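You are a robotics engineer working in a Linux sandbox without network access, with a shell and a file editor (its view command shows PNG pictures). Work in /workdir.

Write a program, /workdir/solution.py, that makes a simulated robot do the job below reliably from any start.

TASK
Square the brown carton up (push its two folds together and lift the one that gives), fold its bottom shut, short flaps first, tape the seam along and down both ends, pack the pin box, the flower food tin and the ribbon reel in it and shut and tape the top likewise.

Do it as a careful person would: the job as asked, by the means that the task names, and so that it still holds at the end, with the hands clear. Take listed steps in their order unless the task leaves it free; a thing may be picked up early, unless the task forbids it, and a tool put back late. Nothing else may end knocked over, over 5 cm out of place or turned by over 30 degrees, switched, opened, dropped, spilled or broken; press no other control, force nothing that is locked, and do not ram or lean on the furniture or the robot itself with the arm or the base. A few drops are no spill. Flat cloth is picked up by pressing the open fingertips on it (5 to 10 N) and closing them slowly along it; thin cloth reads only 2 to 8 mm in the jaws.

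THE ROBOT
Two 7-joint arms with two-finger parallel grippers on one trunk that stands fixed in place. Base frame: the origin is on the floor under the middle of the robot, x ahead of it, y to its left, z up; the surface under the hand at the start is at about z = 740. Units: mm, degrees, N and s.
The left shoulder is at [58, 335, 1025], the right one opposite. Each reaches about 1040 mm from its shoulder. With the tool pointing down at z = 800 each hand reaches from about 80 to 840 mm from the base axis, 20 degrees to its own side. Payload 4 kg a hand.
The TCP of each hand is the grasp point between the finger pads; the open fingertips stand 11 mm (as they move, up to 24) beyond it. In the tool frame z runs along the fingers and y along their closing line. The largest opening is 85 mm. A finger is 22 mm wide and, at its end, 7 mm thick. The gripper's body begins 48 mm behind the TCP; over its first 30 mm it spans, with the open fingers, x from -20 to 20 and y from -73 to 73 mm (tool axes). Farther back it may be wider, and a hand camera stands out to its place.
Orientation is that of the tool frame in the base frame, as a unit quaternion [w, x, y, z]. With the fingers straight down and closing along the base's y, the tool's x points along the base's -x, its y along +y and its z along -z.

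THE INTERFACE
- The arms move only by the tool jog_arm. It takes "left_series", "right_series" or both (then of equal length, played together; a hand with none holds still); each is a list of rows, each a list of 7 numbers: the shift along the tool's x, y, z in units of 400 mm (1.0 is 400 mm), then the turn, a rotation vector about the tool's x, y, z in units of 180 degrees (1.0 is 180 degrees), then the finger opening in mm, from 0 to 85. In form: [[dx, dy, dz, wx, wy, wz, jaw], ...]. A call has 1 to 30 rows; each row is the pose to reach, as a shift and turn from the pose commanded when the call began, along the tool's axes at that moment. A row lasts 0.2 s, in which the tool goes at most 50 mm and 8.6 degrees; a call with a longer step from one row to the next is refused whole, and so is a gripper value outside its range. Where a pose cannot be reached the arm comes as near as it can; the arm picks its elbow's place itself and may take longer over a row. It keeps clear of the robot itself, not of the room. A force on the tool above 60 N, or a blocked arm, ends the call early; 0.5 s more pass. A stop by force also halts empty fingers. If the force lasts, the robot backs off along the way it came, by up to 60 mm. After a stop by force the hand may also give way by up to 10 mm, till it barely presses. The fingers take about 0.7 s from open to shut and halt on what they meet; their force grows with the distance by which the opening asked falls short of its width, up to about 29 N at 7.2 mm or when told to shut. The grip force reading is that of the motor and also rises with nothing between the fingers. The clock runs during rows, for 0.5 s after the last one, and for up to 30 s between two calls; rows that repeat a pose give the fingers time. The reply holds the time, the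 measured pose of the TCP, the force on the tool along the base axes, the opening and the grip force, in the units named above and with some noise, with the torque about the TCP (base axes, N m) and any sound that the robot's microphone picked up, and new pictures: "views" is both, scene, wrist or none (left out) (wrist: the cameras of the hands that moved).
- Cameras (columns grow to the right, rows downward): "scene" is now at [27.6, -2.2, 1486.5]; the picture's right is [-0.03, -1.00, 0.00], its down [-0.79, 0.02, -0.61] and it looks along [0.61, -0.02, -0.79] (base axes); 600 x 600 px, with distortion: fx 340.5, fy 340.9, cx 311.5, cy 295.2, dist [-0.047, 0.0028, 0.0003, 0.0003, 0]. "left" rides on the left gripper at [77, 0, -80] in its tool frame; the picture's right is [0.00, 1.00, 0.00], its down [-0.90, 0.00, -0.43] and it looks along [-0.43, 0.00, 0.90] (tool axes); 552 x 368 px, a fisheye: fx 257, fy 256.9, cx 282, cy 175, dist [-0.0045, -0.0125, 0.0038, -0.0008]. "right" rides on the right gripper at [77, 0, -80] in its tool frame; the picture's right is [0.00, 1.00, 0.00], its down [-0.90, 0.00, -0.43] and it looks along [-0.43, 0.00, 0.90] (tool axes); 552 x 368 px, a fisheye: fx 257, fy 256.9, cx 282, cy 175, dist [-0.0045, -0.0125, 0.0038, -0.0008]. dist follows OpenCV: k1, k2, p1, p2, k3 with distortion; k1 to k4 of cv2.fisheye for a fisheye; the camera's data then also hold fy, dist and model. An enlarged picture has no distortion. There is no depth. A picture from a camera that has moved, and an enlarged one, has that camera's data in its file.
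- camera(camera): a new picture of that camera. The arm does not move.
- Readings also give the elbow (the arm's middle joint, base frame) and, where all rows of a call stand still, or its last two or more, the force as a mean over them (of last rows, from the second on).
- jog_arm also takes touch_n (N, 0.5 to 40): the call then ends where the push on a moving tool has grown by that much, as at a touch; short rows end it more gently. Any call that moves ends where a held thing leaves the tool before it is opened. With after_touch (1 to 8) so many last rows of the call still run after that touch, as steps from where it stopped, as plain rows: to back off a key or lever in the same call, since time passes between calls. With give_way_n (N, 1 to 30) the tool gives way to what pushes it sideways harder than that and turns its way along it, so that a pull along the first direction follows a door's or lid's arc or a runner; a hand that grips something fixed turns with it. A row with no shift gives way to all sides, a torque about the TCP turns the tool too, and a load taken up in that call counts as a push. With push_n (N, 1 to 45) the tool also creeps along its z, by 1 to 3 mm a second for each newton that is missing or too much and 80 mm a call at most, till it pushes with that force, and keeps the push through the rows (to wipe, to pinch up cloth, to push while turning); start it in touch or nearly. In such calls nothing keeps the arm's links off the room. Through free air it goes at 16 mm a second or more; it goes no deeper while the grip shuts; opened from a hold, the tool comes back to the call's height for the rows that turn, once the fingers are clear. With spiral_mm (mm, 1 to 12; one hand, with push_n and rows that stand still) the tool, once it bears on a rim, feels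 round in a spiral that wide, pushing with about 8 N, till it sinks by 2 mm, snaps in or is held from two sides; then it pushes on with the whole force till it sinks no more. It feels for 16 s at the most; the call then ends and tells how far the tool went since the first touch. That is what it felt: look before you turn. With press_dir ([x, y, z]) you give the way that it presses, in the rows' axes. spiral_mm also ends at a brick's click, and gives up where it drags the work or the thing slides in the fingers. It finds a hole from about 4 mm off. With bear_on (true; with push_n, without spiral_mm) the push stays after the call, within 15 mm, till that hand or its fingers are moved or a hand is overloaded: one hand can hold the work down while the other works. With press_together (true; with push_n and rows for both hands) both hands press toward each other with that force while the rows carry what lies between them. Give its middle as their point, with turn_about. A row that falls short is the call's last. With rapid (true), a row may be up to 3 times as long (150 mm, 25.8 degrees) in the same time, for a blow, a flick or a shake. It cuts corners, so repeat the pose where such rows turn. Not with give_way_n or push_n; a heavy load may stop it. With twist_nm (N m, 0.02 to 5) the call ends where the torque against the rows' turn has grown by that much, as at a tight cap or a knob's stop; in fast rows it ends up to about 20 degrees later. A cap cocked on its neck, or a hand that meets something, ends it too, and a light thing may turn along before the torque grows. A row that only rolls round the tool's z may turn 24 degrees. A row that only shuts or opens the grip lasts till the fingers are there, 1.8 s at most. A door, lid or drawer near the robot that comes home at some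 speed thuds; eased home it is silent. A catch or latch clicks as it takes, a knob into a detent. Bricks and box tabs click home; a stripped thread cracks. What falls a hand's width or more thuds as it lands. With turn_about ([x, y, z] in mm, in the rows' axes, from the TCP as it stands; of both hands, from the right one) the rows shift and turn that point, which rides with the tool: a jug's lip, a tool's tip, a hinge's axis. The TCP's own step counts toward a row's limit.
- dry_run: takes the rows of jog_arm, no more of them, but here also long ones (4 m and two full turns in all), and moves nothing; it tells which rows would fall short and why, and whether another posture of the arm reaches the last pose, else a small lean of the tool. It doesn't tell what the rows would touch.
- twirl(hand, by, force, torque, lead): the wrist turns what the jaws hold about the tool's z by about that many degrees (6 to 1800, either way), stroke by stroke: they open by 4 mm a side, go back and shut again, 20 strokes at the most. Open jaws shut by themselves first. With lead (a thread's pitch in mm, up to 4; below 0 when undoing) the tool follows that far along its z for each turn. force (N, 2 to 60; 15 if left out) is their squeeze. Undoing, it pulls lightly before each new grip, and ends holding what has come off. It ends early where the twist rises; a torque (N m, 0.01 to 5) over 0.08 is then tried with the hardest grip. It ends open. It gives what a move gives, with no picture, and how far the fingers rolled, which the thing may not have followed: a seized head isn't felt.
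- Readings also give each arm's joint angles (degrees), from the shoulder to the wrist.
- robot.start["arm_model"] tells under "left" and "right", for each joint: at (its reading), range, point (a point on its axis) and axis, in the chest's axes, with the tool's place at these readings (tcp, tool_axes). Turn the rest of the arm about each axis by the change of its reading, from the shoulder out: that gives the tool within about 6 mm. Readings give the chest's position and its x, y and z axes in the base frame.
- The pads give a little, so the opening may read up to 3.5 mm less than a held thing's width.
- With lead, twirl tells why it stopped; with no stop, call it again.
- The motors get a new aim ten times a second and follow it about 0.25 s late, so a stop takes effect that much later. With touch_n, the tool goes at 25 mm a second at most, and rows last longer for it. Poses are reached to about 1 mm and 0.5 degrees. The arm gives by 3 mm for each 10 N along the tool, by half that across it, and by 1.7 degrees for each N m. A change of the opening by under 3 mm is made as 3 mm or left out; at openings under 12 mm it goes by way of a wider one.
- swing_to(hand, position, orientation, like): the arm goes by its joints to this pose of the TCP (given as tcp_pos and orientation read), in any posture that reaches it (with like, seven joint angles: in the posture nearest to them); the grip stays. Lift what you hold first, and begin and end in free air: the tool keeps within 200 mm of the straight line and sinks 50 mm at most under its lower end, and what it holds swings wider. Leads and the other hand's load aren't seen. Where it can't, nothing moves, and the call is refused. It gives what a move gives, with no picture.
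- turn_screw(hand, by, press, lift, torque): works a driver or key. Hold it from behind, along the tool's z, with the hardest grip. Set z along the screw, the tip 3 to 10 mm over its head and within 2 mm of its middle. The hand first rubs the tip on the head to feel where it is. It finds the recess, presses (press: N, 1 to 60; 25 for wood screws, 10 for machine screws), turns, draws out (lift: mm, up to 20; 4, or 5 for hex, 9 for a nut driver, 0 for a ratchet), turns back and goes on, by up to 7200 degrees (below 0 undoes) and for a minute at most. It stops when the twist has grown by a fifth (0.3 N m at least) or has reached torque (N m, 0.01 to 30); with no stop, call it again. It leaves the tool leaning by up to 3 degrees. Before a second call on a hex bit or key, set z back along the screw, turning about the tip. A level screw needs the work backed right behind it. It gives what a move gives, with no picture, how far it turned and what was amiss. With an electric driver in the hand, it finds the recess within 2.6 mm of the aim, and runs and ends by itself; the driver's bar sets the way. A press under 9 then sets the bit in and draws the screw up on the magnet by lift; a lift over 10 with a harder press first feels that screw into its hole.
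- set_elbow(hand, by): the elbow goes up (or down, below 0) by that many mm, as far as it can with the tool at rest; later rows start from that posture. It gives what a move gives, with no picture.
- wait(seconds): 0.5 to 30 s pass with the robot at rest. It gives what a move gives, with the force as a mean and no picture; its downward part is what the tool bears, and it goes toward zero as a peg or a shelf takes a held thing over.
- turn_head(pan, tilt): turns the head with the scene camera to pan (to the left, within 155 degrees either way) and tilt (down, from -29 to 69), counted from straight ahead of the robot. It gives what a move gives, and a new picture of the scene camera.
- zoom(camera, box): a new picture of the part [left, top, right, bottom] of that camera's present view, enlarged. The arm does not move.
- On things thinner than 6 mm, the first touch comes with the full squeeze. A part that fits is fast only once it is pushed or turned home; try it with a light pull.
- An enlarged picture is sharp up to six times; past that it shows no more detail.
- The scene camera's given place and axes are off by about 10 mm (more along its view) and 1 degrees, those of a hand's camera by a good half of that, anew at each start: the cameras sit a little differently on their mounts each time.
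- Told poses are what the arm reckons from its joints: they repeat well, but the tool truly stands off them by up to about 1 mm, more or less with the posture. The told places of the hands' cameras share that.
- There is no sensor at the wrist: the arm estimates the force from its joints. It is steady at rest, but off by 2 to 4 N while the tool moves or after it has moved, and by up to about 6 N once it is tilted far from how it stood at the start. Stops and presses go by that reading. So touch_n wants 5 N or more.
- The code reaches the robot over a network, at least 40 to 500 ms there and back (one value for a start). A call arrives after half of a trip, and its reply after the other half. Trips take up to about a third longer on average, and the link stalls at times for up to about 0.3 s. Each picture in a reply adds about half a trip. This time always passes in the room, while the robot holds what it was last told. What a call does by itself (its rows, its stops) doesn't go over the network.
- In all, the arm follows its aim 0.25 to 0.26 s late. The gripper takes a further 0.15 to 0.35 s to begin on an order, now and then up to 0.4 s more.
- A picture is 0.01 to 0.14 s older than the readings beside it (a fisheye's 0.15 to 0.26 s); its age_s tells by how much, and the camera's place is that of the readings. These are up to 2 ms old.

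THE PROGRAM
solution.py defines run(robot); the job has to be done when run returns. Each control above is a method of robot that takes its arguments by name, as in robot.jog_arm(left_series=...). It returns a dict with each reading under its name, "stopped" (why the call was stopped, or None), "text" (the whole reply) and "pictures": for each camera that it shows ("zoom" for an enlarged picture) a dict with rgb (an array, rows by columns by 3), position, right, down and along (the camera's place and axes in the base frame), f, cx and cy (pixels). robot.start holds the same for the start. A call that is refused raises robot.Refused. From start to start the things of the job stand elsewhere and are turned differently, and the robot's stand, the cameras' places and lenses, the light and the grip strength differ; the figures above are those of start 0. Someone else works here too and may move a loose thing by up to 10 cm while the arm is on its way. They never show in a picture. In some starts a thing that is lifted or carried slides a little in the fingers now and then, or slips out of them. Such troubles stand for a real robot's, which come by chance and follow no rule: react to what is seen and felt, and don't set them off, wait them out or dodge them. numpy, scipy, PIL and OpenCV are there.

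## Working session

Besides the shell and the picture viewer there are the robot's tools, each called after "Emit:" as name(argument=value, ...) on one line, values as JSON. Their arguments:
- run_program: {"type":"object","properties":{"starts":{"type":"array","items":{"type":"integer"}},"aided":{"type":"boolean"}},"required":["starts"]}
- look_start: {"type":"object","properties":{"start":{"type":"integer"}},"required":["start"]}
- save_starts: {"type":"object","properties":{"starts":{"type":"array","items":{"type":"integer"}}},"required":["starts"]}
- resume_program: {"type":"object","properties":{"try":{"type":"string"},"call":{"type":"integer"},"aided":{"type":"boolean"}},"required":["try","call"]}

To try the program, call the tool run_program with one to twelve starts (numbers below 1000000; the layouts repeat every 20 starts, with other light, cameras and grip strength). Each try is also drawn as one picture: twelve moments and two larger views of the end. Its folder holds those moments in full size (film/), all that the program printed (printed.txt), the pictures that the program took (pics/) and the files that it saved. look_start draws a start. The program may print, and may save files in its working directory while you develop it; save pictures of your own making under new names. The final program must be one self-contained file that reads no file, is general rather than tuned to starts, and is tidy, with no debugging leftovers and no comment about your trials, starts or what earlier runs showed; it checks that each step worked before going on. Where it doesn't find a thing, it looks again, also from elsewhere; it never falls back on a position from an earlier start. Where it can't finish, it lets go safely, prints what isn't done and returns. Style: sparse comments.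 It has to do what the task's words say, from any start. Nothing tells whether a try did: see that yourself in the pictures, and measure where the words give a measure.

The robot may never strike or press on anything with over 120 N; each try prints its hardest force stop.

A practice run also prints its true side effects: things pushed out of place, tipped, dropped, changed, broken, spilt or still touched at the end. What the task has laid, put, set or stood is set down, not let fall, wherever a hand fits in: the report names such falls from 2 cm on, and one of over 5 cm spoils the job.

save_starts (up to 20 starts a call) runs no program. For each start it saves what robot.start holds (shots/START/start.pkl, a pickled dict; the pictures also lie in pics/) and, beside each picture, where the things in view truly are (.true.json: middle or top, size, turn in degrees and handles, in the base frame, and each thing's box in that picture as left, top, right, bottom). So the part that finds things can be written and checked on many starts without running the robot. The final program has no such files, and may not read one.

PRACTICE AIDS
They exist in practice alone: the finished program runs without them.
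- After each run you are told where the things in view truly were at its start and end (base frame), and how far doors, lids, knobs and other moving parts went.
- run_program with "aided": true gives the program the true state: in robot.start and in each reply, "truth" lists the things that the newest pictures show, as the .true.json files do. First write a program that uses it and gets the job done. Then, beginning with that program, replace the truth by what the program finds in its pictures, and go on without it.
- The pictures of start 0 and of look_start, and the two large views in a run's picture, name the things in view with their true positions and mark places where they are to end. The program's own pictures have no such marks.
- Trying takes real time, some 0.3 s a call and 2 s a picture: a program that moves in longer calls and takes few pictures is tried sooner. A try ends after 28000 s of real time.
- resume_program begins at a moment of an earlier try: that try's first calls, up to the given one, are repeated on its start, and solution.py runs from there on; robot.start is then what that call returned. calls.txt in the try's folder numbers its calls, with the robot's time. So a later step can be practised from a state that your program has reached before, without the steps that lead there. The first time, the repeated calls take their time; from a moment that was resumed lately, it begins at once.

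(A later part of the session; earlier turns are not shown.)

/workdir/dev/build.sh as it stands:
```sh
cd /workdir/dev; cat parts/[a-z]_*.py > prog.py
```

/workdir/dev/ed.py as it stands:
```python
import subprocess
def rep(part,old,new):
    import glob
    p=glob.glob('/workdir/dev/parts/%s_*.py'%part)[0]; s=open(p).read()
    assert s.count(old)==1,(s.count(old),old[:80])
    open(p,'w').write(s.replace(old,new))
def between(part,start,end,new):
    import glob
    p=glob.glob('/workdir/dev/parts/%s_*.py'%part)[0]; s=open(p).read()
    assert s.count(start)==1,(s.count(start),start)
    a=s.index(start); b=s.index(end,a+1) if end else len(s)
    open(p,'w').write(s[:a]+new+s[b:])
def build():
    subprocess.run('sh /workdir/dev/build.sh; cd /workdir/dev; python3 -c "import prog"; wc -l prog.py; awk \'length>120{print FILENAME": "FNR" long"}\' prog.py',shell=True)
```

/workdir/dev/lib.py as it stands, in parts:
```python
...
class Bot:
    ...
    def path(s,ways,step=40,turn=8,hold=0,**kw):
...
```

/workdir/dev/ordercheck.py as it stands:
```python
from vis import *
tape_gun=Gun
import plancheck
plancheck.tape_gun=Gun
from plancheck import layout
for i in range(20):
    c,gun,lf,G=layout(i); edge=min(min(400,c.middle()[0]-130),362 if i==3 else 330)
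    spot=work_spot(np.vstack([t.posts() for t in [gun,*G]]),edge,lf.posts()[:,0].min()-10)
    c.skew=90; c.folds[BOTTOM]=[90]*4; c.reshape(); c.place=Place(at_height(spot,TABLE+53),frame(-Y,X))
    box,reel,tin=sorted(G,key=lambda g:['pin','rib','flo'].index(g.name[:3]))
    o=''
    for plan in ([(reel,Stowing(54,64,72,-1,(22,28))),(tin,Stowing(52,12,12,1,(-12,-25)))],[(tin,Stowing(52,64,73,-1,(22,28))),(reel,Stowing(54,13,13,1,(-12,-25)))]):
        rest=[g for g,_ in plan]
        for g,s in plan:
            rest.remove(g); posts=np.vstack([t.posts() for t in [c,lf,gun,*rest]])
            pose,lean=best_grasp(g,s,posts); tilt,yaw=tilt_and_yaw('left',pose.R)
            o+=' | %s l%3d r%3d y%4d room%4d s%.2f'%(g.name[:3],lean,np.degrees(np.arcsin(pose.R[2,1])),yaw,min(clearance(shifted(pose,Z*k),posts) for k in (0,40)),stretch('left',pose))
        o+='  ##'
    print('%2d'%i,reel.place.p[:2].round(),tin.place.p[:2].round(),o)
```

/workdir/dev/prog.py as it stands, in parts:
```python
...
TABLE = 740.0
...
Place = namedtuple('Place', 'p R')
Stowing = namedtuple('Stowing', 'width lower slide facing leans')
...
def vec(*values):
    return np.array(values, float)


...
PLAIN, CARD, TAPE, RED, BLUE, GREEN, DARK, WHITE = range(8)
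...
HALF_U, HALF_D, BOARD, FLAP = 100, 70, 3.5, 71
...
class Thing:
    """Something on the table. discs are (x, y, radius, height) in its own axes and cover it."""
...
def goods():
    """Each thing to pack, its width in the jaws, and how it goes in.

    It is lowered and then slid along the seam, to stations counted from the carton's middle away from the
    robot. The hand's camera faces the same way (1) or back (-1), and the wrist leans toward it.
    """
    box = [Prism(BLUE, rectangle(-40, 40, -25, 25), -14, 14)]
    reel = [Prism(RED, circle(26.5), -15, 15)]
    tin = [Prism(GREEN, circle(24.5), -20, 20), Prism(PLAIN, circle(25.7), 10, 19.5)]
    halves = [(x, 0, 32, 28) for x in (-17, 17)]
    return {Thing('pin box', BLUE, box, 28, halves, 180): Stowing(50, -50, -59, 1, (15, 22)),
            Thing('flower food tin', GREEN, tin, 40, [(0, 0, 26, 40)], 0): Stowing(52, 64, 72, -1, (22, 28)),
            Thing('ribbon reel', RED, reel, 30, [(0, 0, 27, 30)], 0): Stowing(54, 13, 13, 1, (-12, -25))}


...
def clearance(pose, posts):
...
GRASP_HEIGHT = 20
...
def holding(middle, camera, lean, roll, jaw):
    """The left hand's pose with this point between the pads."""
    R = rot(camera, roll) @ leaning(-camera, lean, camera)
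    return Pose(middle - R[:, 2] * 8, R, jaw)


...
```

View /workdir/m.png

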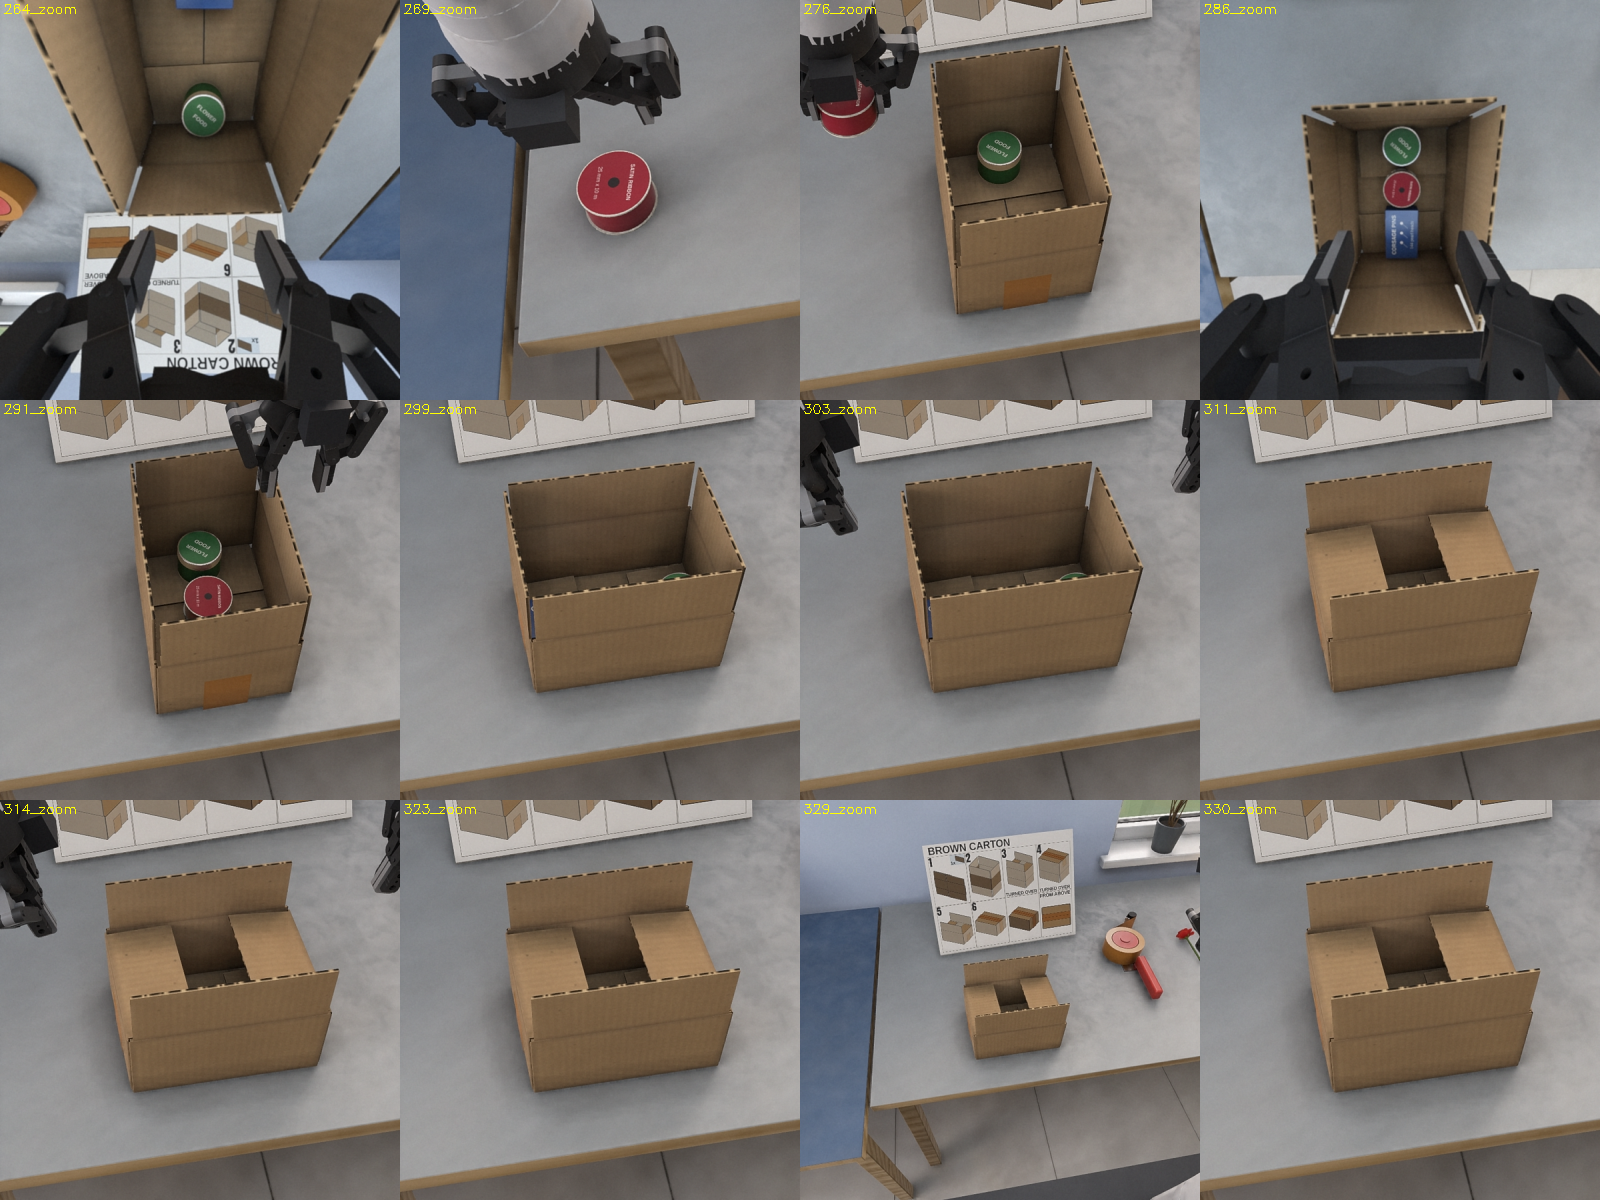

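```bash
cd /workdir/dev; python3 - <<'EOF'
from ed import *
rep('b',"""            Thing('flower food tin', GREEN, tin, 40, [(0, 0, 26, 40)], 0): Stowing(52, 64, 72, -1, (22, 28)),
            Thing('ribbon reel', RED, reel, 30, [(0, 0, 27, 30)], 0): Stowing(54, 13, 13, 1, (-12, -25))}
""","""            Thing('flower food tin', GREEN, tin, 40, [(0, 0, 26, 40)], 0): Stowing(52, 14, 7, 1, (-12, -25)),
            Thing('ribbon reel', RED, reel, 30, [(0, 0, 27, 30)], 0): Stowing(54, 65, 72, -1, (22, 28))}
""")
rep('b',"""    robot. The hand's camera faces the same way (1) or back (-1), and the wrist leans toward it.
""","""    robot. The hand's camera faces the same way (1) or back (-1), and the wrist leans toward it.
    The tall tin goes in the middle, where it leaves the short flaps room to be bent in.
""")
build()
EOF
diff prog.py prog_084.py
sed -i 's/\[(tin,Stowing(52,64,73,-1,(22,28))),(reel,Stowing(54,13,13,1,(-12,-25)))\]/[(tin,Stowing(52,14,7,1,(-12,-25))),(reel,Stowing(54,65,72,-1,(22,28)))]/' ordercheck.py; python3 ordercheck.py | grep -v guess
sed -n '/^def clearance/,/^def /p' prog.py; grep -n "^HAND\b\|^HAND =\|^BODY\|HAND_BALLS\|def hand_" prog.py
```

```text
1760 prog.py
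293d292
<     The tall tin goes in the middle, where it leaves the short flaps room to be bent in.
300,301c299,300
<             Thing('flower food tin', GREEN, tin, 40, [(0, 0, 26, 40)], 0): Stowing(52, 14, 7, 1, (-12, -25)),
<             Thing('ribbon reel', RED, reel, 30, [(0, 0, 27, 30)], 0): Stowing(54, 65, 72, -1, (22, 28))}
---
>             Thing('ribbon reel', RED, reel, 30, [(0, 0, 27, 30)], 0): Stowing(54, 64, 72, -1, (22, 28)),
>             Thing('flower food tin', GREEN, tin, 40, [(0, 0, 26, 40)], 0): Stowing(52, 12, 12, 1, (-12, -25))}
 0 [563. 179.] [679.  79.]  | rib l 22 r  0 y  14 room  81 s0.60 | flo l-12 r  0 y 180 room  55 s0.85  ## | flo l-12 r  0 y 180 room  55 s0.85 | rib l 22 r  0 y  14 room 156 s0.60  ##
 1 [517. 134.] [639.  52.]  | rib l 22 r  0 y  12 room  81 s0.57 | flo l-12 r  0 y 177 room  36 s0.81  ## | flo l-12 r  0 y 177 room  36 s0.81 | rib l 22 r  0 y  12 room 111 s0.57  ##
 2 [401. 127.] [490. 107.]  | rib l 22 r  0 y  10 room  46 s0.45 | flo l-12 r  0 y 174 room  89 s0.59  ## | flo l-12 r  0 y 174 room  55 s0.59 | rib l 22 r  0 y  10 room 106 s0.45  ##
 3 [423. 131.] [567. 114.]  | rib l 22 r  0 y   2 room 106 s0.45 | flo l-12 r  0 y 181 room  95 s0.69  ## | flo l-12 r  0 y 181 room  84 s0.69 | rib l 22 r  0 y   2 room 111 s0.45  ##
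 4 [742. 213.] [467. 168.]  | rib l 22 r  0 y   2 room 126 s0.80 | flo l-12 r  0 y 184 room 149 s0.53  ## | flo l-12 r  0 y 184 room 149 s0.53 | rib l 22 r  0 y   2 room 127 s0.80  ##
 5 [460. 128.] [593. 137.]  | rib l 22 r  0 y   7 room  99 s0.50 | flo l-12 r  0 y 184 room 117 s0.71  ## | flo l-12 r  0 y 184 room  77 s0.71 | rib l 22 r  0 y   7 room 107 s0.50  ##
 6 [576. 235.] [455. 216.]  | rib l 22 r  0 y  13 room  20 s0.58 | flo l-12 r  0 y 177 room 198 s0.49  ## | flo l-12 r  0 y 177 room  82 s0.49 | rib l 22 r  0 y  13 room 181 s0.58  ##
 7 [386. 126.] [494. 133.]  | rib l 22 r  0 y   4 room  77 s0.42 | flo l-12 r  0 y 187 room 113 s0.59  ## | flo l-12 r  0 y 187 room  65 s0.59 | rib l 22 r  0 y   4 room 105 s0.42  ##
 8 [679. -22.] [534. 107.]  | rib l 22 r  0 y 279 room   9 s0.89 | flo l-12 r  0 y 186 room  88 s0.66  ## | flo l-12 r  0 y 186 room  88 s0.66 | rib l 22 r  0 y 279 room   9 s0.89  ##
 9 [374. 197.] [466. 131.]  | rib l 22 r  0 y  43 room  24 s0.44 | flo l-12 r  0 y 173 room 113 s0.55  ## | flo l-12 r  0 y 173 room  55 s0.55 | rib l 22 r  0 y  43 room 162 s0.44  ##
10 [433. 223.] [578. 237.]  | rib l 22 r  0 y  19 room 103 s0.42 | flo l-12 r  0 y 185 room 180 s0.65  ## | flo l-12 r  0 y 185 room  84 s0.65 | rib l 22 r  0 y  19 room 198 s0.42  ##
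11 [479. 129.] [725.  14.]  | rib l 22 r  0 y  12 room 106 s0.53 | flo l-25 r  0 y 181 room  14 s0.86  ## | flo l-25 r  0 y 181 room  14 s0.86 | rib l 22 r  0 y  12 room 106 s0.53  ##
12 [482. 111.] [606.  38.]  | rib l 22 r  0 y  13 room  80 s0.55 | flo l-12 r  0 y 179 room  25 s0.78  ## | flo l-12 r  0 y 179 room  25 s0.78 | rib l 22 r  0 y  13 room  93 s0.55  ##
13 [456. 149.] [541. 117.]  | rib l 22 r  0 y   6 room  42 s0.47 | flo l-12 r  0 y 181 room  98 s0.65  ## | flo l-12 r  0 y 181 room  44 s0.65 | rib l 22 r  0 y   6 room 128 s0.47  ##
14 [661. 112.] [493. 144.]  | rib l 22 r  0 y   2 room  36 s0.74 | flo l-12 r  0 y 175 room 126 s0.57  ## | flo l-12 r  0 y 175 room 113 s0.57 | rib l 22 r  0 y   2 room  96 s0.74  ##
15 [377. 152.] [437.  76.]  | rib l 22 r  0 y  21 room  16 s0.43 | flo l-12 r  0 y 175 room  58 s0.56  ## | flo l-12 r  0 y 175 room  27 s0.56 | rib l 22 r  0 y  21 room 133 s0.43  ##
16 [601. 239.] [543.  85.]  | rib l 22 r  0 y   9 room  67 s0.61 | flo l-12 r  0 y 184 room  66 s0.68  ## | flo l-12 r  0 y 184 room  66 s0.68 | rib l 22 r  0 y   9 room  78 s0.61  ##
17 [649. 195.] [517. 142.]  | rib l 22 r  0 y   9 room  23 s0.69 | flo l-12 r  0 y 178 room 123 s0.61  ## | flo l-12 r  0 y 178 room  92 s0.61 | rib l 22 r  0 y   9 room 101 s0.69  ##
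18 [436.  92.] [789. 249.]  | rib l 22 r  0 y   5 room  71 s0.50 | flo l-12 r  0 y 180 room  50 s0.93  ## | flo l-12 r  0 y 180 room  50 s0.93 | rib l 22 r  0 y   5 room  71 s0.50  ##
19 [711. 145.] [746.  60.]  | rib l 22 r  0 y   5 room  13 s0.79 | flo l-25 r  0 y 177 room  -2 s0.85  ## | flo l-25 r  0 y 177 room  -2 s0.85 | rib l 22 r  0 y   5 room  30 s0.79  ##
def clearance(pose, posts):
    half = pose.jaw / 2
    balls = np.array([ball for s in (1, -1) for ball in (
        (0, s * (half + 5), 12, 11), (0, s * (half + 7), -8, 11), (0, s * (half + 22), -30, 15),
        (0, s * 56, -72, 17), (55, s * 25, -143, 27))] + [
        (79, 0, -92, 23), (-35, 0, -98, 22), (0, 0, -90, 40), (0, 0, -160, 47), (0, 0, -235, 47), (0, 0, -310, 50)])
    return (gaps(pose.p + balls[:, :3] @ pose.R.T, posts) - balls[:, 3:]).min()


def stretch(hand, pose):
```

```bash
cd /workdir/dev; python3 - <<'EOF'
from ed import *
rep('b',"Stowing(52, 14, 7, 1, (-12, -25))","Stowing(52, 14, 9, 1, (-12, -25))")
build()
EOF
python3 - <<'EOF'
import sys; sys.path.insert(0,'/workdir/dev')
from vis import *
G=goods(); box,tin,reel=G
floor=TABLE+2*BOARD+.5
box.place=Place(vec(-60,0,floor+14),np.eye(3)); tin.place=Place(vec(10,0,floor+20),np.eye(3))
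def posts(t):
    p=t.posts().copy(); p[:,3]+=7.5; return p
print(box.posts(),tin.posts())
for lean in (22,28):
    for st in (58,65,72):
        for jaw in (54,61):
            pose=holding(vec(st,0,floor+GRASP_HEIGHT-1.5),-X,lean,0,jaw)
            print(lean,st,jaw,'tin %.0f box %.0f'%(clearance(pose,posts(tin)),clearance(pose,posts(box))))
EOF
cp prog.py ../solution.py; cp prog.py prog_086.py
```

```text
1760 prog.py
[[-77.   0.  32. 768.]
 [-43.   0.  32. 768.]] [[ 10.   0.  26. 780.]]
22 58 54 tin 17 box 31
22 58 61 tin 19 box 31
22 65 54 tin 23 box 31
22 65 61 tin 25 box 31
22 72 54 tin 24 box 31
22 72 61 tin 24 box 31
28 58 54 tin 16 box 19
28 58 61 tin 18 box 19
28 65 54 tin 21 box 19
28 65 61 tin 23 box 19
28 72 54 tin 18 box 19
28 72 61 tin 18 box 19
```

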